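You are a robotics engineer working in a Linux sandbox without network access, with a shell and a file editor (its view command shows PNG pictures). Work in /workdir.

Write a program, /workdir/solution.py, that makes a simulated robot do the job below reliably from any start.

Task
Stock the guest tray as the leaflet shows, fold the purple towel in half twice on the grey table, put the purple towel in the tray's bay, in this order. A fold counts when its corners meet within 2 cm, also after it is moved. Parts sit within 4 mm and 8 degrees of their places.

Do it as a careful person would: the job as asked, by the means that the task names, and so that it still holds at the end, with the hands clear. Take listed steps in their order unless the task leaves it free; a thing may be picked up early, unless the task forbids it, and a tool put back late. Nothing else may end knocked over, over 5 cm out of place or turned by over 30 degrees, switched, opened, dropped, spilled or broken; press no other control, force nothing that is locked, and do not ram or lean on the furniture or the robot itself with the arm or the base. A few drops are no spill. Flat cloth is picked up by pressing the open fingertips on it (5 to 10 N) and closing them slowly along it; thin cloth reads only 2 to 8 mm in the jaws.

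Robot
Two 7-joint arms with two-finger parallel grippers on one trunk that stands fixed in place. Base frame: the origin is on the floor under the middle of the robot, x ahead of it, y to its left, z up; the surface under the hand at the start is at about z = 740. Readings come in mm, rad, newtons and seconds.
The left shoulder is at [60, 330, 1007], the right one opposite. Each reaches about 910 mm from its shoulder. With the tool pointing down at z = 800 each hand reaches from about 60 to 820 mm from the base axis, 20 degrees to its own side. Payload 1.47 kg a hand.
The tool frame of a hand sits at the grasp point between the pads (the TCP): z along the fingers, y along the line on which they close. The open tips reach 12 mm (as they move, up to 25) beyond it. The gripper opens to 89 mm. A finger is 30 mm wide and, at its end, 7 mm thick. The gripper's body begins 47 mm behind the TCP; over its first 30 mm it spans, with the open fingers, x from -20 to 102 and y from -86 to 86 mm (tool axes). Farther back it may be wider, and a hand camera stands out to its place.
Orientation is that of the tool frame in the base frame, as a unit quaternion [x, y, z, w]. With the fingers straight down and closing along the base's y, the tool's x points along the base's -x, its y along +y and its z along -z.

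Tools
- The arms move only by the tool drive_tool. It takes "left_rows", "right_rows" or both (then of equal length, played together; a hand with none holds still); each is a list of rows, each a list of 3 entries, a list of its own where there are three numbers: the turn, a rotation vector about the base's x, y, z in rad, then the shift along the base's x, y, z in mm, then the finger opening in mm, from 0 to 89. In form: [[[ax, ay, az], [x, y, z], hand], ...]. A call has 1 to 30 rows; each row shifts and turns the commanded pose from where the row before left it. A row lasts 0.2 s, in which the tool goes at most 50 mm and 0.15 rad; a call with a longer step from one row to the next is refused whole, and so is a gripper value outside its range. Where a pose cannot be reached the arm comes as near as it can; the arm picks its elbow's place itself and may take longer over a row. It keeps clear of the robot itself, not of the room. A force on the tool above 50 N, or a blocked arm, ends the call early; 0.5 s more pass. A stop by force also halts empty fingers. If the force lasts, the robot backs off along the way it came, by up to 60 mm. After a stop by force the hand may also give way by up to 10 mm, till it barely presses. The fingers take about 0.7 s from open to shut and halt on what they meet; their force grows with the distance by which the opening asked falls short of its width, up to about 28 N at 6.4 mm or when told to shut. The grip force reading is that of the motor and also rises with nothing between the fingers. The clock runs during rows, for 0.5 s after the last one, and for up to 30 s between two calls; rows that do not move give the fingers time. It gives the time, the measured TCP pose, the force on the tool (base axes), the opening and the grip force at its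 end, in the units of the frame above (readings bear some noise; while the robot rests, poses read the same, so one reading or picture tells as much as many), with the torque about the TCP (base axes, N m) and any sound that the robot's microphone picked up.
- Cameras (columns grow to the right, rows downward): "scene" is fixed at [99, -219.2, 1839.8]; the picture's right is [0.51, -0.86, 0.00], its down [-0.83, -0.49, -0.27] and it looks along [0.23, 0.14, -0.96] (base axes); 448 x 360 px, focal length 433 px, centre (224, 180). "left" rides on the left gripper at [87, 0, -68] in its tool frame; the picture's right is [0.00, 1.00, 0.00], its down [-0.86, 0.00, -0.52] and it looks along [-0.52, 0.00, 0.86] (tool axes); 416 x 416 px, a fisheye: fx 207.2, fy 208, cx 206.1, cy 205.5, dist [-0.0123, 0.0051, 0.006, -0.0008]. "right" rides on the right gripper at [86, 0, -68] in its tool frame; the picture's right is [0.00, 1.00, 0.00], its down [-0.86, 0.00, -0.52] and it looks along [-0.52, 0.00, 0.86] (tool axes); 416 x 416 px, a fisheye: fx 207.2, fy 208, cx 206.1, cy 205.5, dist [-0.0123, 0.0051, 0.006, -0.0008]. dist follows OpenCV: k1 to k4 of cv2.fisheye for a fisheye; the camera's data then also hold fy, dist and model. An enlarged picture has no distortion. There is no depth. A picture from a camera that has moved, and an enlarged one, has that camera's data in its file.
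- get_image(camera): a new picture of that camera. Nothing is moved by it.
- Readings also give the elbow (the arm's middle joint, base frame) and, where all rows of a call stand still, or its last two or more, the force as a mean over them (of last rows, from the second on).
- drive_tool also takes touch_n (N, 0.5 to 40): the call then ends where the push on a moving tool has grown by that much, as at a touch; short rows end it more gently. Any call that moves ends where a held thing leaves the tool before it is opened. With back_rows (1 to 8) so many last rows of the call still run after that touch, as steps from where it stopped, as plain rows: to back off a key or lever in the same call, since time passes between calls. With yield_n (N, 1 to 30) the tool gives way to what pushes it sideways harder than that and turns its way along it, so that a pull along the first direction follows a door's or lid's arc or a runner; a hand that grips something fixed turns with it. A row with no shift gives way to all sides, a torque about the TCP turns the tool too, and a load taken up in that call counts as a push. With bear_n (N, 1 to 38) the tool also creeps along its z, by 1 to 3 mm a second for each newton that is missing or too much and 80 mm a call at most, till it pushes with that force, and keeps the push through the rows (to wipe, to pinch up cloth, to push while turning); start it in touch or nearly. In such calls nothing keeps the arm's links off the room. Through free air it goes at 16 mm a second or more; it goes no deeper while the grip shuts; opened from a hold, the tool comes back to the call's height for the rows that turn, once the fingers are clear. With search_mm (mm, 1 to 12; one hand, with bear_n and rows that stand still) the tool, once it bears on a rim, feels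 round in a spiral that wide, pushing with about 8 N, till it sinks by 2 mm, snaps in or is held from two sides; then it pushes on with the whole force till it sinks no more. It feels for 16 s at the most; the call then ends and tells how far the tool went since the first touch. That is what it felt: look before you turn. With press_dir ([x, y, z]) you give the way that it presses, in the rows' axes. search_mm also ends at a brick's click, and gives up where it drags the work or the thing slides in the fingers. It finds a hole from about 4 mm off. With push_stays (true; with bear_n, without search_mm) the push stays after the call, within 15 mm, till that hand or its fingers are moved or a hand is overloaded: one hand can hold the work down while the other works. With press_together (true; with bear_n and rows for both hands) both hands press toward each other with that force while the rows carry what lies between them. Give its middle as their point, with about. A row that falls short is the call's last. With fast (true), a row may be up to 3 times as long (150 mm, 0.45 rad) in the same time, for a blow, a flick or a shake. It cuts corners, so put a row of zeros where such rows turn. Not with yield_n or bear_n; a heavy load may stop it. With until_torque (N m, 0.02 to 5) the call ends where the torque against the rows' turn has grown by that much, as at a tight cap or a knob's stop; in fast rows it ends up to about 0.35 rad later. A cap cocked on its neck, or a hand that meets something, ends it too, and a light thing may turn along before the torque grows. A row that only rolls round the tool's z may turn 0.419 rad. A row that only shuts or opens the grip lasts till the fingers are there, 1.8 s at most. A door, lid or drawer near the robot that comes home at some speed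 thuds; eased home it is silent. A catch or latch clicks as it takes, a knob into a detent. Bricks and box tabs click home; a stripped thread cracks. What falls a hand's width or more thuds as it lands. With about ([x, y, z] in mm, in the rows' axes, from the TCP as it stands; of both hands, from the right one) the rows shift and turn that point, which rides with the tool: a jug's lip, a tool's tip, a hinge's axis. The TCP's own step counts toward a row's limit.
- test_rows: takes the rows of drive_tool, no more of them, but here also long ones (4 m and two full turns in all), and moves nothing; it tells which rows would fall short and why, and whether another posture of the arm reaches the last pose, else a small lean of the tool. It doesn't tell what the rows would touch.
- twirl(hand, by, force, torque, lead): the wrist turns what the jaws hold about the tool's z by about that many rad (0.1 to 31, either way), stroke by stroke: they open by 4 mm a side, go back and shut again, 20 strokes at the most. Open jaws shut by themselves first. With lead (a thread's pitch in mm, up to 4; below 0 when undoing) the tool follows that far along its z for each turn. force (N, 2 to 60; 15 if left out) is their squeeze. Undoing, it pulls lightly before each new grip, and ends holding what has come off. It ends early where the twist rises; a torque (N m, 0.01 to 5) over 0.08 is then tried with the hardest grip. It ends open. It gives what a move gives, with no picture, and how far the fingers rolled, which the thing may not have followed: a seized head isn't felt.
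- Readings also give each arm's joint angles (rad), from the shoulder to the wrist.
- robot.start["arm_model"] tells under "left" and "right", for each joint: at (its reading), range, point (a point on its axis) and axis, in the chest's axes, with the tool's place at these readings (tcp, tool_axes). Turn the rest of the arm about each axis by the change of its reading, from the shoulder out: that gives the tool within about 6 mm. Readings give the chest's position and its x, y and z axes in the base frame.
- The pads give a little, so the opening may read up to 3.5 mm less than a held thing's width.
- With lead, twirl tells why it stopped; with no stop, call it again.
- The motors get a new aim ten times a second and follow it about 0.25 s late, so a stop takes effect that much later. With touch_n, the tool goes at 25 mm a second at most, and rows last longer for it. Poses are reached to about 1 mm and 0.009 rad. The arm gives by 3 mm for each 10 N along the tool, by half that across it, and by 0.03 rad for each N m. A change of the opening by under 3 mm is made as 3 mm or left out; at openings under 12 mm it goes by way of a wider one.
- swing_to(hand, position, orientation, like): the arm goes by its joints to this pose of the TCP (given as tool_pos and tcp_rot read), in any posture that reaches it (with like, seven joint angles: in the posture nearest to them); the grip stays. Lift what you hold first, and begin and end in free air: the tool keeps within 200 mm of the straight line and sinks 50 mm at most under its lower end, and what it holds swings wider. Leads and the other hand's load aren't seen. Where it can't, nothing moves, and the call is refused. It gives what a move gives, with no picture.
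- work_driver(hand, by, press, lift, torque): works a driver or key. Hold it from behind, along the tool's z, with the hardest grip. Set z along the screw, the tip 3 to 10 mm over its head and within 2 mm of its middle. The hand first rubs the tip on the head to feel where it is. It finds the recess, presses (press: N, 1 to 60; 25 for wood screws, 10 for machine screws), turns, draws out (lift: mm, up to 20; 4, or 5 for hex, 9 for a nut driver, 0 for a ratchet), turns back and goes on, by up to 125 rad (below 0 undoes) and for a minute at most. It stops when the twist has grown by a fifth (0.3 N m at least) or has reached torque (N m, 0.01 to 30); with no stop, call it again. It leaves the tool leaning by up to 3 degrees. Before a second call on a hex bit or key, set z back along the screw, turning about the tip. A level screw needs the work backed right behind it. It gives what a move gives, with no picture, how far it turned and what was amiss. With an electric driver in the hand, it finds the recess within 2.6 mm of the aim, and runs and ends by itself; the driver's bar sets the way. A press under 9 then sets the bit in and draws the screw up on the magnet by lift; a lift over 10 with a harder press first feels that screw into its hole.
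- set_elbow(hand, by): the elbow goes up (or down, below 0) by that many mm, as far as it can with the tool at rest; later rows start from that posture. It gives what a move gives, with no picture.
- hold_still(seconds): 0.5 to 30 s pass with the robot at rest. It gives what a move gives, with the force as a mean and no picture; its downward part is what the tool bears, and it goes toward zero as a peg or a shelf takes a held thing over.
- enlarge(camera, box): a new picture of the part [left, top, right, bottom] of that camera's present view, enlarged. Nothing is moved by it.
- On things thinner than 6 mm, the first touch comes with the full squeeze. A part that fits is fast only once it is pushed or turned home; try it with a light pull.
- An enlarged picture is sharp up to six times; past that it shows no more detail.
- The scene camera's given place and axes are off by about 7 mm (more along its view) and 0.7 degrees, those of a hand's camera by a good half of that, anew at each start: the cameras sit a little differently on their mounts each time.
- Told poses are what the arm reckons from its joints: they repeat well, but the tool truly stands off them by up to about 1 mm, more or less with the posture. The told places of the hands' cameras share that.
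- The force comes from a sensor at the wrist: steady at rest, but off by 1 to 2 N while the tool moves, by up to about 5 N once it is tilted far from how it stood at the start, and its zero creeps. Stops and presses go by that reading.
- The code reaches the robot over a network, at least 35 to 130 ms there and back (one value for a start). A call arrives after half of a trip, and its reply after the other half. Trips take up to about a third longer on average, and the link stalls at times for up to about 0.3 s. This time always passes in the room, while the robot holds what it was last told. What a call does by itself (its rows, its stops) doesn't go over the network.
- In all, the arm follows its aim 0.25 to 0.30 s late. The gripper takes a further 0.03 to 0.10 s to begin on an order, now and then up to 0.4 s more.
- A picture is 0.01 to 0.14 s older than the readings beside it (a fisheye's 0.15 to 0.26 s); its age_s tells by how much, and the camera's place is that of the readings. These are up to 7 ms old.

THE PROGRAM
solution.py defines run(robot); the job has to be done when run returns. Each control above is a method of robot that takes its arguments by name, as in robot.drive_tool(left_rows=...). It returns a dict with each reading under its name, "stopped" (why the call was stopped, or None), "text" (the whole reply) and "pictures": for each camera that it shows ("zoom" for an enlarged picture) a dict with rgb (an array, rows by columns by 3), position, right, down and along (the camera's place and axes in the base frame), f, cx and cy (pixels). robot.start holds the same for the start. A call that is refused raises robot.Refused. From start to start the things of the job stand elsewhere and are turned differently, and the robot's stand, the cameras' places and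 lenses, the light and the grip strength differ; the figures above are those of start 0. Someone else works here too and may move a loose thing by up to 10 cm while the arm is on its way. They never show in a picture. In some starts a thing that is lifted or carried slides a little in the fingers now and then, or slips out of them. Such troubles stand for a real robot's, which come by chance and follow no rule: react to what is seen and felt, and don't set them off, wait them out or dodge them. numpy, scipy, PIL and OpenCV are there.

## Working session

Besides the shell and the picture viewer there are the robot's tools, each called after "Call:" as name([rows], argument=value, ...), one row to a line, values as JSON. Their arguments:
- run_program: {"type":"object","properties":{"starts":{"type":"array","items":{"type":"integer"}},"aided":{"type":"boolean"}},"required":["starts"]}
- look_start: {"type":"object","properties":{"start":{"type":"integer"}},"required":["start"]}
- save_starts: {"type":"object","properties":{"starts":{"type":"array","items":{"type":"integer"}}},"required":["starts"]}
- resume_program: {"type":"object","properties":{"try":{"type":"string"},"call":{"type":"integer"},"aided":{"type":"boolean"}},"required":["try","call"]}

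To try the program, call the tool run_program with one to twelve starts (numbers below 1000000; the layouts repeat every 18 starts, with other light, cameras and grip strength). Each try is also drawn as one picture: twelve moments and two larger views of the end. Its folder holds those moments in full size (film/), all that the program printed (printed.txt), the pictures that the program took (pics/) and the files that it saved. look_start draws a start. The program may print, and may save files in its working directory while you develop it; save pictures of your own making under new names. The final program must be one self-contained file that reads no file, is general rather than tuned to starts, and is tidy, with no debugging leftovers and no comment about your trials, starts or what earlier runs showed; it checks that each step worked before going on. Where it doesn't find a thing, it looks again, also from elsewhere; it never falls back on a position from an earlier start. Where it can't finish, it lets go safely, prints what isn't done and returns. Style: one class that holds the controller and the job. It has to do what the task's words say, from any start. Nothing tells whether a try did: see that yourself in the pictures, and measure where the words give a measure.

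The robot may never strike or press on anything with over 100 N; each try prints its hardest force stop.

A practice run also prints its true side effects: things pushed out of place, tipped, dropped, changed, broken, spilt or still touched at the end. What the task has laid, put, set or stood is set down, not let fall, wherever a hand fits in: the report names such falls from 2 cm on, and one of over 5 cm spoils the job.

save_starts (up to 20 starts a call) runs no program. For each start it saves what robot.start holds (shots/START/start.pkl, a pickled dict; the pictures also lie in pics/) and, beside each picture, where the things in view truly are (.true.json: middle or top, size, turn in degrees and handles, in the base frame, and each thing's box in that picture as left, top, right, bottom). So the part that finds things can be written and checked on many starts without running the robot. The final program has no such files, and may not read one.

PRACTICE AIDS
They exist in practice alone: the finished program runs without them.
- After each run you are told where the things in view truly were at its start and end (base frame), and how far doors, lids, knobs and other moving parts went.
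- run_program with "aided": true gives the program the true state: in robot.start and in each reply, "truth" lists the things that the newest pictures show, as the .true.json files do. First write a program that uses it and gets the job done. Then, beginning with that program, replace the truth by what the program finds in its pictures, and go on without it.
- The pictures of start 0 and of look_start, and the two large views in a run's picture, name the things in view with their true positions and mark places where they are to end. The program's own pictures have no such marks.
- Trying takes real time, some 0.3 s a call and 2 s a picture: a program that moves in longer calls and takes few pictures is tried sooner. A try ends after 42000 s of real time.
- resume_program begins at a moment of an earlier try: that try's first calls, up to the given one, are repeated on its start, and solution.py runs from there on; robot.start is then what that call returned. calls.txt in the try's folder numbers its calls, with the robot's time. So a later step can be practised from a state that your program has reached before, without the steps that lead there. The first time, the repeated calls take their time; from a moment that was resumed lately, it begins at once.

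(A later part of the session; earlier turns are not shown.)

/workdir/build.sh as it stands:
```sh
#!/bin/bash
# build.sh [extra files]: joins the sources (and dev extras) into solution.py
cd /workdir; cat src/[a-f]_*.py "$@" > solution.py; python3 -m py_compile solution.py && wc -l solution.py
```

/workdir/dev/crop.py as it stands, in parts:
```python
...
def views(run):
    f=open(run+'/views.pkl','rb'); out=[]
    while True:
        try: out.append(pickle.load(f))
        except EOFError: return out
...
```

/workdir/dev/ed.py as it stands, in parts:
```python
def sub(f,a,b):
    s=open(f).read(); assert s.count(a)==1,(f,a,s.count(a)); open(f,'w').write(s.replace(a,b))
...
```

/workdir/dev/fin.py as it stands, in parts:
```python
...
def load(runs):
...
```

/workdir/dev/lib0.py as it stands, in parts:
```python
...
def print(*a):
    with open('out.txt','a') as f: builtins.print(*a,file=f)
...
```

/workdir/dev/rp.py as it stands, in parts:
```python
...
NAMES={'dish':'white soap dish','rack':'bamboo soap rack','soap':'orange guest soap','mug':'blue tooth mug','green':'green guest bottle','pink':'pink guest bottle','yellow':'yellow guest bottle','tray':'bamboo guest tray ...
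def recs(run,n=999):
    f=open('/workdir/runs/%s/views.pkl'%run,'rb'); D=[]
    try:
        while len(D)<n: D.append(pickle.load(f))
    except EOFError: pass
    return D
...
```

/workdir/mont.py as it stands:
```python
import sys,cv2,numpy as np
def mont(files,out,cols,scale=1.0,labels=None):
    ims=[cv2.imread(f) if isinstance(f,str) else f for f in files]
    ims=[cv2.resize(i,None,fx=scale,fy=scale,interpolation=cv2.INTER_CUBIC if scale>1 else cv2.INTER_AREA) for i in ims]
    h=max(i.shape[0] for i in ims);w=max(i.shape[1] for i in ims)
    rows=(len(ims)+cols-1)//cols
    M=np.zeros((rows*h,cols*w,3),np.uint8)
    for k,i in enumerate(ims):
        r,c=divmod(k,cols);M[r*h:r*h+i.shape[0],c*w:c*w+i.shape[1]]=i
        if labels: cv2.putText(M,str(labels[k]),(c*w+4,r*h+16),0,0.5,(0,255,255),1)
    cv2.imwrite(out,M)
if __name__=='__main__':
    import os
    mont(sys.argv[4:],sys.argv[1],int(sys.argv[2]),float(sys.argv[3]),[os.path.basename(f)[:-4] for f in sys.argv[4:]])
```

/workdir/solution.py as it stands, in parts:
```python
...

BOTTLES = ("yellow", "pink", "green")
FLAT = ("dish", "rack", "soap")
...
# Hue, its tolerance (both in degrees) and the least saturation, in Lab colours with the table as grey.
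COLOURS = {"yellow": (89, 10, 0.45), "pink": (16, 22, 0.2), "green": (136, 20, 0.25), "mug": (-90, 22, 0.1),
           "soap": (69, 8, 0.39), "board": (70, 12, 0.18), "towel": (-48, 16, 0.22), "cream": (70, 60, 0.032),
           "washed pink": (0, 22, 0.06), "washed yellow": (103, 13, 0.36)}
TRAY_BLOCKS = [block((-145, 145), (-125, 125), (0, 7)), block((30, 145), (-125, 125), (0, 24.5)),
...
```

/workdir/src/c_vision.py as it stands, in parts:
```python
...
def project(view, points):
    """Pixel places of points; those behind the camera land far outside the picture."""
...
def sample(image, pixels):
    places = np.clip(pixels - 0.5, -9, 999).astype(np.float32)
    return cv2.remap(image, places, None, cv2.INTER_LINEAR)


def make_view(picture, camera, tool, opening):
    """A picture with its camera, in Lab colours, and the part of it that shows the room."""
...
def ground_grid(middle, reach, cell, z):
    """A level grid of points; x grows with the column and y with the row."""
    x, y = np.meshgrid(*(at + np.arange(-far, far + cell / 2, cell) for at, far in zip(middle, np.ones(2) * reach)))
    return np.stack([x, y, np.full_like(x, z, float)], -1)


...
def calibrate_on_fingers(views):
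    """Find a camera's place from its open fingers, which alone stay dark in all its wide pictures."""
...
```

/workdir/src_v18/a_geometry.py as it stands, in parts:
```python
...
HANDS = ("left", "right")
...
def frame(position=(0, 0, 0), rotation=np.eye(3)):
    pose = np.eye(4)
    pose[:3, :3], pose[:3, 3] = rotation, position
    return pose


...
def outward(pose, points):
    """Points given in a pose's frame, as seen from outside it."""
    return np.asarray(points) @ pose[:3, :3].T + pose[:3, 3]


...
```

```bash
cd /workdir && cat src/d_plan.py src/e_cloth.py
```

```text
# ---------------------------------------------------------------------------------------- planning

SHOULDERS = {"left": np.array([60.0, 330, 1007]), "right": np.array([60.0, -330, 1007])}
# Where the tools wait and where they look over the table from, and which way their cameras stand out.
PARKING = {"left": (300, 480, 60), "right": (340, -540, 0)}
SURVEY = {"left": ((400, 330, -90), (363, 400, 0), (363, 230, 0), (363, 60, 0), (400, 140, 90), (400, 350, 90)),
          "right": ((440, -150, 90), (430, -340, 90), (400, -400, 0), (430, -480, -90), (430, -300, -90),
                    (450, -100, -90))}
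PARTS_ZONE = ((410, 240), (230, 400))
TRAY_ZONE = ((430, -400), (260, 340))
TABLE_ZONE = ((430, -20), (260, 660))
# How far below its top a flat part is gripped.
GRIP_DEPTH = {"dish": 10, "rack": 7, "soap": 16}
# How much poorer the hold is on a flat part's ends than on its long sides.
END_GRIP_COST = {"dish": 9, "rack": 5, "soap": 1.5}
# How far the tool leans back to take an overturned part, and forward to let it topple onto its right face.
TOPPLING = {"dish": (0.95, 0.95), "rack": (0.95, 0.95), "soap": (0.5, 0.6)}
# The height above the table that the fingertips keep over the rim round a flat part's seat.
TIP_FLOOR = {"dish": 26, "rack": 38.5, "soap": 38.5}
# How far a part may be from its seat, sideways, in height and in angle.
PLAY = {name: np.array([3.2, 4, 0.11] if name in ("rack", "soap") else [4.5, 4.5, 0.12]) for name in PARTS}
# How much more is allowed before a part that has been put right is handled again.
LENIENCE = 1.35
# Where a part that meets the rim of its seat is tried, along the closing line and across it.
NUDGES = ((0, 0, 0), (1.9, 0, 0), (-1.9, 0, 0), (0, 1.9, 0), (0, -1.9, 0))
# The height above which nothing stands but the leaflet.
CLEAR = TABLE + 108


def pointing_down(position, camera_heading, lean=(0, 0, 0)):
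    return frame(position, turn(lean) @ turn(UP * camera_heading) @ np.diag([1.0, -1, -1]))


def backed(pose, by):
    return pose @ frame(UP * -by)


def bearing(hand, position):
    return heading(position - SHOULDERS[hand])


def posture(hand, pose):
    """A tool's lean, and its swivel, which is 0 when the camera points away from the shoulder."""
    lean = arc_between(-UP, pose[:3, 2])
    return lean, wrap(heading(turn(-lean) @ pose[:3, 0]) - bearing(hand, pose[:3, 3]))


def wrist_offset(hand, pose):
    """Where the wrist stands from the shoulder, seen from above."""
    return (backed(pose, 250)[:3, 3] - SHOULDERS[hand])[:2]


def handy_joints(hand, pose):
    """Joint angles near the best posture for a tool pose; the left elbow leans inward, away from the wall."""
    aim, swivel = bearing(hand, pose[:3, 3]), posture(hand, pose)[1]
    stretch = np.clip((np.linalg.norm(wrist_offset(hand, pose)) - 360) / 200, -0.5 * (hand == "left"), 1.3)
    if hand == "right":
        return np.array([aim - 0.4, 1.2 * stretch - 0.4, 0.4, 2.3 - 0.9 * stretch, 0.15 - 0.6 * stretch, 1.2, -swivel])
    forward, sideways = 0.75 * stretch - 0.25, 0.7
    roll = np.arctan2(sideways, -forward)
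    return np.array([-aim - roll, -np.hypot(forward, sideways), roll, 2.3 - 0.9 * stretch, sideways, 1.2, swivel])


def solve_joints(model, chest, pose, angles):
    """The joint angles, close to some first ones, that bring an arm's tool to a pose."""
    for _ in range(12):
        link, points, axes = chest, [], []
        for point, axis, angle in zip(model["point"], unit(model["axis"]), angles - model["at"]):
            points.append(outward(link, point))
            axes.append(link[:3, :3] @ axis)
            link = link @ frame(point, turn(axis * angle)) @ inverse(frame(point))
        tool = link @ frame(model["tcp"], np.transpose(model["tool_axes"]))
        slopes = np.c_[np.cross(axes, tool[:3, 3] - points) / 1000, axes].T
        step = np.linalg.pinv(slopes, 0.01) @ np.r_[(pose - tool)[:3, 3] / 1000, turn_between(tool, pose)]
        angles = angles + step / max(1, np.abs(step).max() / 0.4)
    return np.clip(angles, *np.transpose(model["range"]))


def glide(hand, start, end, count):
    """Poses on a straight line, turning the way round that the wrist allows."""
    (lean, swivel), (last_lean, last_swivel) = posture(hand, start), posture(hand, end)
    poses = []
    for share in np.linspace(0, 1, count + 1)[1:]:
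        position = start[:3, 3] + share * (end - start)[:3, 3]
        poses.append(pointing_down(position, bearing(hand, position) + swivel + share * (last_swivel - swivel),
                                   lean + share * (last_lean - lean)))
    return poses


def strain(hand, pose):
    """How awkward a tool pose is for an arm; infinite if it is out of reach, or would turn an elbow to the wall."""
    lean, swivel = posture(hand, pose)
    wrist = wrist_offset(hand, pose)
    reach, tilt = np.linalg.norm(wrist), np.linalg.norm(lean)
    nearest, most_tilt, twist = (238, 0.65, swivel - 0.45) if hand == "left" else (0, 1.3, swivel)
    if max(abs(swivel), abs(twist)) > 2.75 or not nearest < reach < 690 or tilt > most_tilt:
        return np.inf
    leaning_in = max(0, pose[:2, 2] @ wrist / reach)
    return ((twist / 2.4) ** 4 + tilt + 3 * tilt ** 2 + max(0, (reach - 620) / 50, (265 - reach) / 15) ** 2
            + leaning_in * max(0, 450 - reach) / 25)


@lru_cache(None)
def gripper_points(opening):
    blocks = gripper_blocks(opening)
    tips = list(product(range(-12, 13, 4), (-opening / 2 - 4, opening / 2 + 4), [fingertip(opening)]))
    return np.concatenate([surface_points(blocks[:4], 36), surface_points(blocks[4:], 16), tips])


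def forearm_points(pose):
    """How far to either side the forearm may bulge out above a tool."""
    return backed(pose, 250)[:3, 3] + [[0, 125, 50], [0, -125, 50]]


def gaps(points, things):
    """The distance from each point to the nearest thing, as far as it is under 50 mm."""
    nearest = np.full(len(points), 50.0)
    for thing in things:
        local = inward(thing.pose, points)
        near = (np.abs(local) < thing.shape.half + 50).all(1)
        nearest[near] = np.minimum(nearest[near], distance(thing.shape.blocks, local[near]))
    return nearest


def crowding(pose, opening, things):
    """How little room the gripper has at a pose; infinite if it would touch something."""
    local = gripper_points(round(opening))
    points, allowance = outward(pose, local), 5 * (local[:, 2] < -20)
    if gaps(forearm_points(pose), things).min() < 0:
        return np.inf
    floor = np.minimum(points[:, 2] - TABLE, gaps(points, [thing for thing in things if thing.name in GROUNDS]))
    side = (gaps(points, [thing for thing in things if thing.name not in GROUNDS]) - allowance / 2).min()
    if (floor - allowance).min() < 1 or side < 1.5:
        return np.inf
    return 4 * max(0, 1 - side / 14) ** 2


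def grip(point, closing, down, pitch, width, depth):
    """A tool pose, pitched about its closing line, whose fingers shut on a width and reach past a point."""
    approach = turn(closing * pitch) @ down
    reach = (depth - 15 * abs(np.sin(pitch))) / np.cos(pitch)
    rotation = np.c_[np.cross(closing, approach), closing, approach]
    return frame(point + approach * (reach - fingertip(width)), rotation)


def grips(thing):
    """Ways to take a part as it lies: the tool's pose, the width met, the most room round it and a cost."""
    pose, half, found = thing.pose, thing.shape.half, []
    if overturned(thing):
        upmost = np.abs(pose[2, :3]).argmax()
        axis, down = int(upmost != 1), -pose[:3, upmost] * np.sign(pose[2, upmost])
        width, depth = 2 * half[axis], min(2 * half[upmost] - 1.2, 20)
        for closing, pitch in product((pose[:3, axis], -pose[:3, axis]), (0, TOPPLING[thing.name][0])):
            point = pose[:3, 3] - down * half[upmost] - 15 * pitch * np.cross(closing, down)
            found.append((grip(point, closing, down, pitch, width, depth), width, 16, 0))
    elif thing.name in FLAT:
        top = outward(pose, UP * half[2])
        pitches = (0, 0.2, -0.2, 0.4, -0.4)
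        for axis, way, aside, pitch, share in product((1, 0), (1, -1), (0, 9, -9), pitches, (1, 0.7)):
            width, depth = 2 * half[axis], share * GRIP_DEPTH[thing.name]
            if share == 1 or abs(pitch) < 0.3:
                take = grip(top + aside * pose[:3, 1 - axis], way * pose[:3, axis], -pose[:3, 2], pitch, width, depth)
                cost = 0.08 * abs(aside) + 8 * abs(pitch) + 8 * (1 - share) + END_GRIP_COST[thing.name] * (axis == 0)
                found.append((take, width, 89 - width, cost))
        if thing.name == "rack":
            found += [(grip(top, way * pose[:3, 0], -pose[:3, 2], 0, 30, 4), 30, 3.5, 9) for way in (1, -1)]
    elif pose[2, 2] > 0.7:
        point, width = outward(pose, UP * (26 if thing.name == "mug" else 14)), 2 * half[0]
        for yaw, pitch in product(np.radians(np.arange(0, 360, 15)), (0, 0.4, -0.4)):
            closing = unit(np.cross(pose[:3, 2], turn(UP * yaw)[0]))
            found.append((grip(point, closing, -pose[:3, 2], pitch, width, 11 + 12 * abs(pitch)), width, 16, 0))
    else:
        point, width = outward(pose, UP * 8), 2 * half[0]
        for pitch, way, roll in product((-0.35, 0, 0.35, 0.6, 0.8, 1.0), (1, -1), (0, 0.3, -0.3)):
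            down = turn(pose[:3, 2] * roll) @ -UP
            closing, depth = way * unit(np.cross(pose[:3, 2], down)), min(half[0] - 3.5, 20) - 20 * abs(roll)
            found.append((grip(point, closing, down, way * pitch, width, depth), width, 16, 25 * abs(roll)))
    return found


def turns_of(name, pose, alike=True):
    """A pose turned about the vertical or, if alike, as the part's symmetry makes it look the same."""
    step = 180 if alike and name in FLAT else 15
    spins = [turn(UP * yaw) for yaw in np.radians(np.arange(0, 360, step))]
    return [frame(pose[:3, 3], pose[:3, :3] @ spin if alike else spin @ pose[:3, :3]) for spin in spins]


def nearest_turn(name, goal, pose):
    """Of the poses that a part's symmetry makes the same as a goal, the one nearest to a pose."""
    if name in FLAT:
        return min(turns_of(name, goal), key=lambda each: np.linalg.norm(turn_between(pose, each)))
    return frame(goal[:3, 3], turn(arc_between(pose[:3, 2], goal[:3, 2])) @ pose[:3, :3])


def misfit(name, pose, goal):
    """How far a part is from a goal, sideways, in height and in angle, its symmetry set aside."""
    error = (pose - goal)[:3, 3]
    angle = np.linalg.norm(turn_between(pose, nearest_turn(name, goal, pose)))
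    return np.array([np.hypot(*error[:2]), abs(error[2]), angle])


def free_spots(thing, things, shunned):
    """A few standing poses for a part on clear ground that both hands reach, the best first.

    shunned gives poses to stay away from, each with a distance.
    """
    name, half = thing.name, thing.shape.half
    lying = name in ROUND and thing.pose[2, 2] < 0.7
    under = circle(np.hypot(half[0], half[2 if lying else 1]) + 7, TABLE + 15)
    standing = [other for other in things if other.name not in ("board", "towel")]
    # The towel keeps a lying bottle from rolling, but is a poor floor for a standing one.
    on_towel = -3 if lying else 1 if name in FLAT else 3
    rated, spots = [], []
    for x, y in product(range(330, 511, 15), range(-150, 261, 15)):
        heights = ground_height(under + [x, y, 0], things) - TABLE
        room = gaps(under + [x, y, 0], standing).min()
        reach = max(np.hypot(x - shoulder[0], y - shoulder[1]) for shoulder in SHOULDERS.values())
        if np.ptp(heights) < (5 if name in FLAT else 1) and heights.max() < 10 and room > 7 and reach < 660:
            cost = (np.ptp(heights) / 2 + (heights.max() == 4) * on_towel + (50 - room) / 10
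                    + np.hypot(x - 410, y - 40) / 120)
            rated.append((cost, (x, y, TABLE + heights.max() + half[2])))
    for _, place in sorted(rated):
        if len(spots) < 4 and all(np.linalg.norm(pose[:3, 3] - place) > apart for pose, apart in shunned):
            spots.append(frame(place))
            shunned = [*shunned, (spots[-1], 50)]
    return spots


def stopover(plan, spot, others):
    """The pose in which to set down at a free spot what a hand holds as planned, and its cost.

    An overturned part is tipped until it topples. A part that is held too squarely to be righted is laid down again.
    """
    name, (x, y, z), half = plan.name, spot[:3, 3], SHAPES[plan.name].half
    if plan.hold[2, 2] < (-0.7 if name in ROUND and plan.hand == "left" else -0.3):
        return spot, 4
    if name in FLAT:
        tipped = (pointing_down(UP, 0, (0, TOPPLING[name][1], 0)) @ plan.hold)[:3, :3]
        topples = abs(tipped[2, 2]) > 0.8 if name == "soap" else tipped[2, 2] > 0.15
        if topples:
            return frame((x, y, z - half[2] + np.abs(tipped[2]) @ half), tipped), 4
    lying = frame((x, y, z), (pointing_down(UP, 0) @ plan.hold)[:3, :3])
    return levelled(name, lying, others), 25 if name in FLAT else 14


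def placings(plan, place, others, direct):
    """Ways to set down in its seat, or at a free spot, what a hand holds as planned, the best first."""
    place, extra = (place, 0) if direct else stopover(plan, place, others)
    options, goals = [], turns_of(plan.name, place, direct)
    if direct and plan.name in FLAT:
        others = [other for other in others if other.name not in FLAT]
    for goal in sorted(goals, key=lambda goal: strain(plan.hand, goal @ inverse(plan.hold)))[:16]:
        put = goal @ inverse(plan.hold)
        cost = strain(plan.hand, put) + 0.15 * abs(posture(plan.hand, put)[1] - posture(plan.hand, plan.take)[1])
        if np.isfinite(cost):
            cost += crowding(shifted(put, UP * 3), plan.width + plan.slack / 2, others)
        if np.isfinite(cost):
            # A lying part is easiest to stand up if its top points toward the right arm.
            cost += plan.cost + extra + 2 * goal[:2, 2] @ unit((goal[:3, 3] - SHOULDERS["right"])[:2])
            options.append(SimpleNamespace(**{**vars(plan), "cost": cost, "goal": goal, "put": put, "direct": direct}))
    return sorted(options, key=lambda option: option.cost)


def takings(hand, thing, others, failed):
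    """Ways for a hand to take a part, the best first; tool poses that have failed before count against theirs."""
    options, grounds = [], [other for other in others if other.name in GROUNDS]
    for take, width, room, cost in grips(thing):
        cost += strain(hand, take)
        if np.isfinite(cost):
            cost, slack = min((cost + crowding(take, width + slack, others) + (16 - slack) / 6, slack)
                              for slack in {min(16, room), min(10, room)})
        if np.isfinite(cost) and np.isfinite(crowding(shifted(take, UP), width, grounds)):
            cost += 3 * sum(close_to(take, each, 20) for each in failed)
            options.append(SimpleNamespace(name=thing.name, hand=hand, cost=cost, take=take, width=width, slack=slack,
                                           hold=inverse(take) @ thing.pose))
    return sorted(options, key=lambda option: option.cost)


def raised(pose, plan=None, spare=0):
    """A tool pose, lifted if need be until the gripper and what it holds pass over everything."""
    points = gripper_points(50)
    if plan:
        points = np.r_[points, outward(plan.hold, box_corners(SHAPES[plan.name].half))]
    return shifted(pose, UP * max(0, CLEAR + spare - outward(pose, points)[:, 2].min()))


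def route(hand, start, end, plan=None):
    """Poses that lead up, across and down from one pose to another."""
    across = glide(hand, raised(start, plan), raised(end, plan), 5)
    return [raised(pose, plan) for pose in (start, *across)] + [end]


# The room that the hands need between the flat towel and other things.
TOWEL_ROOM = {"board": 12, "tray": 30, "leaflet": 30}
# By the towel's number of layers: how high it may lie.
THICKNESS = {1: 9, 2: 17, 4: 32}
# The least width that the jaws read when they hold all its layers.
HELD = {1: 2.2, 2: 6.4, 4: 8.8}
# Where the folds take hold, ahead and to the left of the corner that moves, and where they lay that hold, from the
# corner that it is to meet. The far edge is laid a little to the left, as it lies inside the second fold's bend.
NEAR_FOLD = {"left": ((-35, -25, 0), (43, -19, 0)), "right": ((-35, 25, 0), (39.5, 39.5, 0))}
LEFT_FOLD = ((75, 50, 0), (75.5, -44, 0))
FOLDED_SIZE = (173, 130)
# The folded towel is scooped up along its diagonal, at this offset from where its four corners meet.
DIAGONAL = np.array([0.8, -0.6, 0])
SCOOP = np.array([54.0, -38, 0])
SCOOP_OPENING = 79
CARRYING_LEAN = 0.2
# How far along the diagonal and how high the fingertips go, to lift it without dragging and to lay it flat again.
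LIFTING = ((16, 27), (34, 55), (44, 150))
LAYING = ((120, 170), (105, 140), (63, 82), (22, 44), (0, 32))


def towel_lack(pose, things, brink):
    """How much room the flat towel lacks at a pose: for the fingers, the cameras and the bent left arm."""
    length, width, _ = 2 * SHAPES["towel"].half
    edges = outward(pose, along(rim(length, width, 4), 20)[0])
    cameras = outward(pose, ground_grid((0, 0), (length / 2 - 13, width / 2 + 87), 20, 70).reshape(-1, 3))
    reach = np.linalg.norm((outward(pose, [[43 - length / 2, width / 2 - 15, 0]]) - SHOULDERS["left"])[:, :2], axis=1)
    lacks = [brink + 2 - edges[:, 0], 5 - gaps(cameras, things), 312 - reach]
    lacks += [TOWEL_ROOM.get(thing.name, 30) - gaps(edges, [thing]) for thing in things]
    return np.linalg.norm(np.maximum(np.concatenate(lacks), 0), 4)


def towel_spot(towel, things, brink):
    """Where the flat towel should lie to be folded, or None if it lies well enough."""
    sides = [thing for thing in things if thing.name != "leaflet"]
    spot = min((frame((brink + 6 + towel.shape.half[0], y, TABLE)) for y in range(-300, 300, 4)),
               key=lambda pose: towel_lack(pose, sides, brink) + abs((pose - towel.pose)[1, 3]) / 40)
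    return spot if towel_lack(towel.pose, things, brink) > towel_lack(spot, things, brink) + 7 else None


def room_spot(towel, tool, opening, things, brink):
    """Where the folded towel should lie for the right hand to have room at a pose on it, or None if it has."""
    gripper = outward(tool, gripper_points(opening))
    tips = gripper[gripper[:, 2] < TABLE + 12]
    edges = outward(towel.pose, along(rim(SHAPES["towel"].half[0], towel.size[1], 4), 20)[0])

    def lack(shift):
        lacks = [9 - gaps(gripper + shift, things), 3 - gaps(edges + shift, things),
                 brink + 8 - (tips + shift)[:, 0], brink - (edges + shift)[:, 0]]
        return np.concatenate(lacks).max()

    def cost(shift):
        far = max(np.linalg.norm((towel.corners[0] + shift - SHOULDERS["right"])[:2]) - 600, 0)
        return max(lack(shift), 0) + max(lack(0.8 * shift), 0) / 2 + np.linalg.norm(shift) / 25 + far / 8

    best = min((turn(UP * angle) @ [length, 0, 0]
                for angle, length in product(np.radians(np.arange(-105, 106, 15)), range(20, 151, 15))), key=cost)
    return shifted(towel.pose, best) if lack(np.zeros(3)) > max(lack(best), 0) + 3 else None


def pinching(tip, direction, side, lean, opening=0):
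    """The tool pose that has a fingertip at a point, the other finger being behind it along a direction.

    The fingers lean into that direction, and the camera stands out to its left (side 1) or right (-1).
    """
    tool = pointing_down(tip, heading(direction) + side * np.pi / 2, np.cross(direction, UP) * lean)
    return shifted(backed(tool, fingertip(opening)), -opening / 2 * (direction * np.cos(lean) + UP * np.sin(lean)))


def closing(opening):
    """Openings that shut the jaws slowly."""
    return [*np.arange(11.4, opening - 3, 3.4)[::-1], 0, 0]


def at_height(point, height):
    return np.array([*point[:2], TABLE + height])


def laying(tray, side, way):
    """Tool poses that trail the hanging towel into the bay, along it one way or the other, and their direction."""
    goal = tray @ frame(BAY, turn(UP * (way * np.pi / 2 + 0.07)))
    last, direction = outward(goal, SCOOP + [-79, 65, 0]), goal[:3, :3] @ DIAGONAL
    path = [pinching(last + direction * out + UP * up, direction, side, CARRYING_LEAN, 14) for out, up in LAYING]
    return path, direction
```

```bash
cd /workdir && cat dev/t81.py; cat dev/st.sh; python3 - <<'E'
import pickle,glob,os
S={n for n,_ in pickle.load(open('/workdir/dev/greys.pkl','rb'))}; out={}
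for p in sorted(glob.glob('/workdir/runs/*/views.pkl')):
    r=p.split('/')[-2]; n=int(r.split('start')[1])
    if n in S and os.path.getsize(p)>7e6 and 'prepare' in open(p[:-9]+'out.txt').read(300): out[n]=r
print(len(out)); pickle.dump(list(out.values()),open('/workdir/dev/logged.pkl','wb'))
E
```

```text
exec(open('/workdir/dev/rp.py').read())
WALL={6:468,1:516,0:614,5:614,7:614,8:614,3:662,13:662,15:662}
mode=sys.argv[2]; level=0; runs=sys.argv[3:] or ['067_start%d'%n for n in range(72,84)]+['068_start%d'%n for n in(84,85,86,87,88,251)]
for run in runs[int(sys.argv[1])::2]:
    D=recs(run,13); C={h:SimpleNamespace(correction=np.eye(4),grey=None) for h in HANDS}; V={h:[] for h in HANDS}; T=D[-1]['truth']; rng=np.random.default_rng(0)
    for i,d in enumerate(D):
        p=dict(d['picture'])
        if level:
            g=level/d['grey'].mean(); x=np.asarray(p['rgb'])*g
            p['rgb']=np.clip(x+rng.normal(0,2.5*(g<1),x.shape),0,255).astype('u1')
        x=np.asarray(p['rgb'],np.float32); k,a=mode[0],float(mode[1:])
        if k=='b': x=cv2.GaussianBlur(x,(0,0),a)
        if k=='n': x=x+rng.normal(0,a,x.shape)
        if k=='g': x=255*(x/255)**a
        if k=='s': m=x@np.float32([.3,.59,.11]); x=m[...,None]+a*(x-m[...,None])
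        if k=='c': x=x*np.float32([1-a,1,1+a*.6])
        p['rgb']=np.clip(x,0,255).astype('u1')
        v=make_view(p,C[d['hand']],d['tool'],d['width'])
        if i: V[d['hand']].append(v)
    for h in HANDS: calibrate_on_fingers(V[h])
    ev=V['left']+V['right']; things={}; out=run[4:]; w=find_walls(V['left']).pose[1,3]-WALL.get(int(run.split('start')[1])%18,565)
    for name in ("tray", *ROUND, "soap", "dish", "rack", "board"):
        hand,zone=("right",TRAY_ZONE) if name=="tray" else ("left",PARTS_ZONE)
        f=find(name,V[hand],zone,list(things.values())); things[name]=f; e=np.linalg.norm((f.pose[:3,3]-T[NAMES[name]]['centre'])[:2])
        out+=' %s %.2f%s'%(name[:2],f.rating,'!!%d'%e if e>7 or f.rating<SURE else '!!OVER' if overturned(f) else '')
        if name=='tray': things['leaflet']=find_leaflet(ev,f)
    tw=find_towel(ev,6); S=find_seats(things['tray'],V['right'])
    print(out,'| wall %d brink %d leaf %d towel %s cam %s'%(w,find_brink(ev)-T['grey table']['top'][0]+415,things['leaflet'].pose[0,3]-T['guest tray leaflet']['centre'][0]+96.5,np.abs(tw.corners-T['purple towel']['own_corners'])[:,:2].max().round() if tw else None,[int(C[h].correction[0,3]!=0) for h in HANDS]),[RINGS.index(tuple(S[n][:2,3])) for n in BOTTLES],flush=True)
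for L in "$@"; do (python3 dev/t58.py 0 $L > dev/o1.txt 2>&1 &  python3 dev/t58.py 1 $L > dev/o2.txt 2>&1; wait); echo L $L; cat dev/o1.txt dev/o2.txt | awk '{s=substr($1,6); for(i=2;i<=NF;i++){ if($i ~ /!!/) s=s" "$(i-1)" "$i; if($i=="wall"||$i=="leaf"||$i=="towel") s=s" "substr($i,1,1)$(i+1)}; printf "%s | ", s}'; echo; done
92
```

```bash
cd /workdir && cat > dev/t82.py <<'E'
exec(open('/workdir/dev/rp.py').read())
runs=pickle.load(open('/workdir/dev/logged.pkl','rb')); rows=[]
for run in runs[int(sys.argv[1])::2]:
    D=recs(run,13); C={h:SimpleNamespace(correction=np.eye(4),grey=None) for h in HANDS}; T=D[-1]['truth']; V=[]
    for i,d in enumerate(D):
        v=make_view(d['picture'],C[d['hand']],d['tool'],d['width'])
        if i and d['hand']=='left': V.append(v)
    calibrate_on_fingers(V); r=[]
    for name in ('soap','board','mug','green','yellow','pink'):
        c=np.array(T[NAMES[name]]['centre'],float)
        P=ground_grid(c[:2],8,4,c[2]+6).reshape(-1,3) if name=='soap' else c+np.c_[np.zeros((9,2)),np.linspace(-8,8,9)] if name!='board' else outward(frame(c),ground_grid((0,0),60,10,4.5).reshape(-1,3))
        L=np.concatenate([sample(v.lab,project(v,P)[None])[0][sample(v.room,project(v,P)[None])[0]>.5] for v in V])
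        r+=[np.median(np.hypot(L[:,1],L[:,2])/(L[:,0]+16)),np.degrees(np.arctan2(np.median(L[:,2]),np.median(L[:,1])))]
    print(run,*['%.2f'%x for x in r],flush=True)
E
(python3 dev/t82.py 0 > dev/o1.txt 2>&1 & python3 dev/t82.py 1 > dev/o2.txt 2>&1; wait); cat dev/o1.txt dev/o2.txt | python3 -c "
import sys,numpy as np
np.set_printoptions(precision=2,suppress=True,linewidth=170)
L=[l.split() for l in sys.stdin]; X=np.array([l[1:] for l in L],float); print(len(X))
print('soap board mug green yellow pink (sat,hue)')
print(np.percentile(X,[0,5,50,95,100],axis=0))"
```

```text
92
soap board mug green yellow pink (sat,hue)
[[  0.34  66.88   0.26  67.96   0.17 -94.7    0.5  132.35   0.51  83.     0.02 -17.42]
 [  0.39  68.76   0.28  68.89   0.2  -92.65   0.52 135.32   0.57  84.56   0.22   5.51]
 [  0.46  70.36   0.29  70.14   0.26 -87.83   0.56 137.66   0.66  87.32   0.36  16.98]
 [  0.5   80.64   0.32  71.53   0.4  -82.52   0.59 140.97   0.69  99.26   0.39  24.98]
 [  0.51 103.43   0.33  75.35   0.43 -81.33   0.61 141.71   0.71 104.46   0.41  26.34]]
```

```bash
cd /workdir && cat dev/o1.txt dev/o2.txt | sort -k2,2n | head -10; cat dev/o1.txt dev/o2.txt | sort -k3,3nr | head -8; cp dev/o1.txt dev/sat1.txt; cp dev/o2.txt dev/sat2.txt; R=$(cat dev/o1.txt dev/o2.txt | sort -k2,2n | head -10 | cut -d' ' -f1 | tr '\n' ' '); (python3 dev/t81.py 0 s1 $R > dev/o3.txt 2>&1 & python3 dev/t81.py 1 s1 $R > dev/o4.txt 2>&1; wait); cat dev/o3.txt dev/o4.txt
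```

```text
067_start73 0.34 80.19 0.29 71.55 0.28 -94.42 0.53 136.01 0.56 94.90 0.36 20.74
070_start99 0.34 103.43 0.26 75.35 0.20 -90.91 0.58 141.33 0.61 89.73 0.02 -17.42
027_start4 0.36 83.30 0.28 69.77 0.21 -83.38 0.54 137.79 0.63 86.57 0.21 3.60
075_start307 0.36 79.39 0.30 71.24 0.29 -92.74 0.56 134.88 0.63 92.11 0.37 21.19
068_start96 0.38 75.22 0.27 69.91 0.26 -90.33 0.55 135.87 0.57 102.47 0.39 23.39
061_start14 0.39 73.22 0.30 71.13 0.21 -84.60 0.51 135.83 0.58 94.58 0.35 16.95
067_start78 0.39 75.07 0.28 71.38 0.27 -92.26 0.55 133.61 0.55 103.41 0.39 26.24
021_start0 0.41 73.82 0.29 71.00 0.22 -82.00 0.55 135.75 0.63 88.47 0.35 19.14
026_start89 0.41 76.22 0.28 70.79 0.31 -89.01 0.53 139.09 0.67 85.87 0.31 10.90
064_start65 0.41 77.46 0.29 70.82 0.17 -81.33 0.59 140.74 0.66 88.23 0.36 17.66
070_start99 0.34 103.43 0.26 75.35 0.20 -90.91 0.58 141.33 0.61 89.73 0.02 -17.42
027_start4 0.36 83.30 0.28 69.77 0.21 -83.38 0.54 137.79 0.63 86.57 0.21 3.60
068_start84 0.43 81.85 0.29 70.69 0.22 -89.90 0.56 138.32 0.67 88.84 0.34 16.98
070_start111 0.42 81.39 0.32 69.55 0.26 -86.26 0.56 136.96 0.65 91.76 0.36 17.68
071_start131 0.42 81.20 0.27 72.19 0.35 -89.46 0.54 138.98 0.51 104.46 0.15 -4.38
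067_start73 0.34 80.19 0.29 71.55 0.28 -94.42 0.53 136.01 0.56 94.90 0.36 20.74
075_start307 0.36 79.39 0.30 71.24 0.29 -92.74 0.56 134.88 0.63 92.11 0.37 21.19
064_start65 0.41 77.46 0.29 70.82 0.17 -81.33 0.59 140.74 0.66 88.23 0.36 17.66
start73 tr 0.46 ye 0.54 pi 0.48 gr 0.62 mu 0.52 so 0.49 di 0.47 ra 0.41 bo 0.58 | wall -4 brink -4 leaf 0 towel 4.0 cam [1, 1] [1, 0, 2]
start4 tr 0.67 ye 0.62 pi 0.54 gr 0.69 mu 0.57 so 0.52 di 0.41 ra 0.54 bo 0.41 | wall -1 brink -4 leaf 2 towel 5.0 cam [1, 1] [1, 0, 2]
start96 tr 0.60 ye 0.69 pi 0.64 gr 0.63 mu 0.58 so 0.51 di 0.61 ra 0.51 bo 0.57 | wall 0 brink -6 leaf -3 towel 3.0 cam [1, 1] [1, 0, 2]
start78 tr 0.68 ye 0.69 pi 0.69 gr 0.70 mu 0.58 so 0.56 di 0.61 ra 0.52 bo 0.72 | wall -4 brink -6 leaf -7 towel 4.0 cam [1, 1] [1, 0, 2]
start89 tr 0.65 ye 0.61 pi 0.44 gr 0.54 mu 0.55 so 0.47 di 0.55 ra 0.52 bo 0.58 | wall -1 brink -6 leaf -3 towel 5.0 cam [1, 1] [1, 0, 2]
start99 tr 0.58 ye 0.63 pi 0.42 gr 0.73 mu 0.65 so 0.54 di 0.53 ra 0.54 bo 0.53 | wall -1 brink -4 leaf 0 towel 6.0 cam [1, 1] [1, 0, 2]
start307 tr 0.56 ye 0.53 pi 0.46 gr 0.68 mu 0.52 so 0.50 di 0.52 ra 0.50 bo 0.60 | wall 0 brink -6 leaf 0 towel 6.0 cam [1, 1] [1, 0, 2]
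start14 tr 0.62 ye 0.42 pi 0.40 gr 0.46 mu 0.42 so 0.42 di 0.44 ra 0.40 bo 0.39 | wall -1 brink -4 leaf 1 towel 3.0 cam [1, 1] [1, 0, 2]
start0 tr 0.61 ye 0.57 pi 0.64 gr 0.69 mu 0.61 so 0.53 di 0.58 ra 0.57 bo 0.49 | wall -2 brink -4 leaf -3 towel 7.0 cam [1, 1] [1, 0, 2]
start65 tr 0.63 ye 0.71 pi 0.68 gr 0.63 mu 0.65 so 0.55 di 0.47 ra 0.60 bo 0.61 | wall -1 brink -4 leaf 10 towel 12.0 cam [1, 1] [1, 0, 2]
```

```bash
cd /workdir && rm -rf src_v19 && cp -r src src_v19 && python3 - <<'E'
exec(open('/workdir/dev/ed.py').read())
sub(B,'BOTTLES = ("yellow", "pink", "green")','BOTTLES = ("yellow bottle", "pink bottle", "green bottle")')
sub(B,'''COLOURS = {"yellow": (89, 10, 0.45), "pink": (16, 22, 0.2), "green": (136, 20, 0.25), "mug": (-90, 22, 0.1),
           "soap": (69, 8, 0.39), "board": (70, 12, 0.18), "towel": (-48, 16, 0.22), "cream": (70, 60, 0.032),
           "washed pink": (0, 22, 0.06), "washed yellow": (103, 13, 0.36)}''',
'''COLOURS = {"yellow bottle": (89, 10, 0.45), "pink bottle": (16, 22, 0.2), "green bottle": (136, 20, 0.25),
           "washed yellow bottle": (103, 13, 0.36), "washed pink bottle": (0, 22, 0.06), "mug": (-90, 22, 0.1),
           "soap": (69, 8, 0.39), "board": (70, 12, 0.18), "towel": (-48, 16, 0.22), "cream": (70, 60, 0.032)}''')
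E
grep -n "'green'\|\"green\"" dev/debug.py dev/rp.py dev/mf.py dev/t58.py dev/t65.py mk.py src/*.py | cut -c1-220
./build.sh; awk 'length>120' solution.py; python3 -c "import solution; print('ok')"; grep -n "truth\|open(\|pickle\|DEBUG" solution.py; python3 -m pyflakes solution.py 2>&1 | head
```

```text
dev/debug.py:8:NAMES={'dish':'white soap dish','rack':'bamboo soap rack','soap':'orange guest soap','mug':'blue tooth mug','green':'green guest bottle','pink':'pink guest bottle','yellow':'yellow guest bottle','tray':'ba
dev/rp.py:6:NAMES={'dish':'white soap dish','rack':'bamboo soap rack','soap':'orange guest soap','mug':'blue tooth mug','green':'green guest bottle','pink':'pink guest bottle','yellow':'yellow guest bottle','tray':'bambo
dev/mf.py:3:NAMES={'dish':'white soap dish','rack':'bamboo soap rack','soap':'orange guest soap','mug':'blue tooth mug','green':'green guest bottle','pink':'pink guest bottle','yellow':'yellow guest bottle','tray':'bambo
1823 solution.py
ok
python3.13: No module named pyflakes
```

```bash
cd /workdir && for f in dev/debug.py dev/rp.py dev/mf.py; do sed -i "s/'green':'green guest bottle'/'green bottle':'green guest bottle'/; s/'pink':'pink guest bottle'/'pink bottle':'pink guest bottle'/; s/'yellow':'yellow guest bottle'/'yellow bottle':'yellow guest bottle'/" $f; done; python3 dev/t81.py 0 s1 070_start99 x 067_start73 2>&1 | tail -3; grep -n "yellow\|pink\|green" solution.py; md5sum solution.py
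```

```text
start99 tr 0.58 ye 0.63 pi 0.42 gr 0.73 mu 0.65 so 0.54 di 0.53 ra 0.54 bo 0.53 | wall -1 brink -4 leaf 0 towel 6.0 cam [1, 1] [1, 0, 2]
start73 tr 0.46 ye 0.54 pi 0.48 gr 0.62 mu 0.52 so 0.49 di 0.47 ra 0.41 bo 0.58 | wall -4 brink -4 leaf 0 towel 4.0 cam [1, 1] [1, 0, 2]
164:BOTTLES = ("yellow bottle", "pink bottle", "green bottle")
179:COLOURS = {"yellow bottle": (89, 10, 0.45), "pink bottle": (16, 22, 0.2), "green bottle": (136, 20, 0.25),
180:           "washed yellow bottle": (103, 13, 0.36), "washed pink bottle": (0, 22, 0.06), "mug": (-90, 22, 0.1),
4923436c4a00be750833a462c89d4949  solution.py
```

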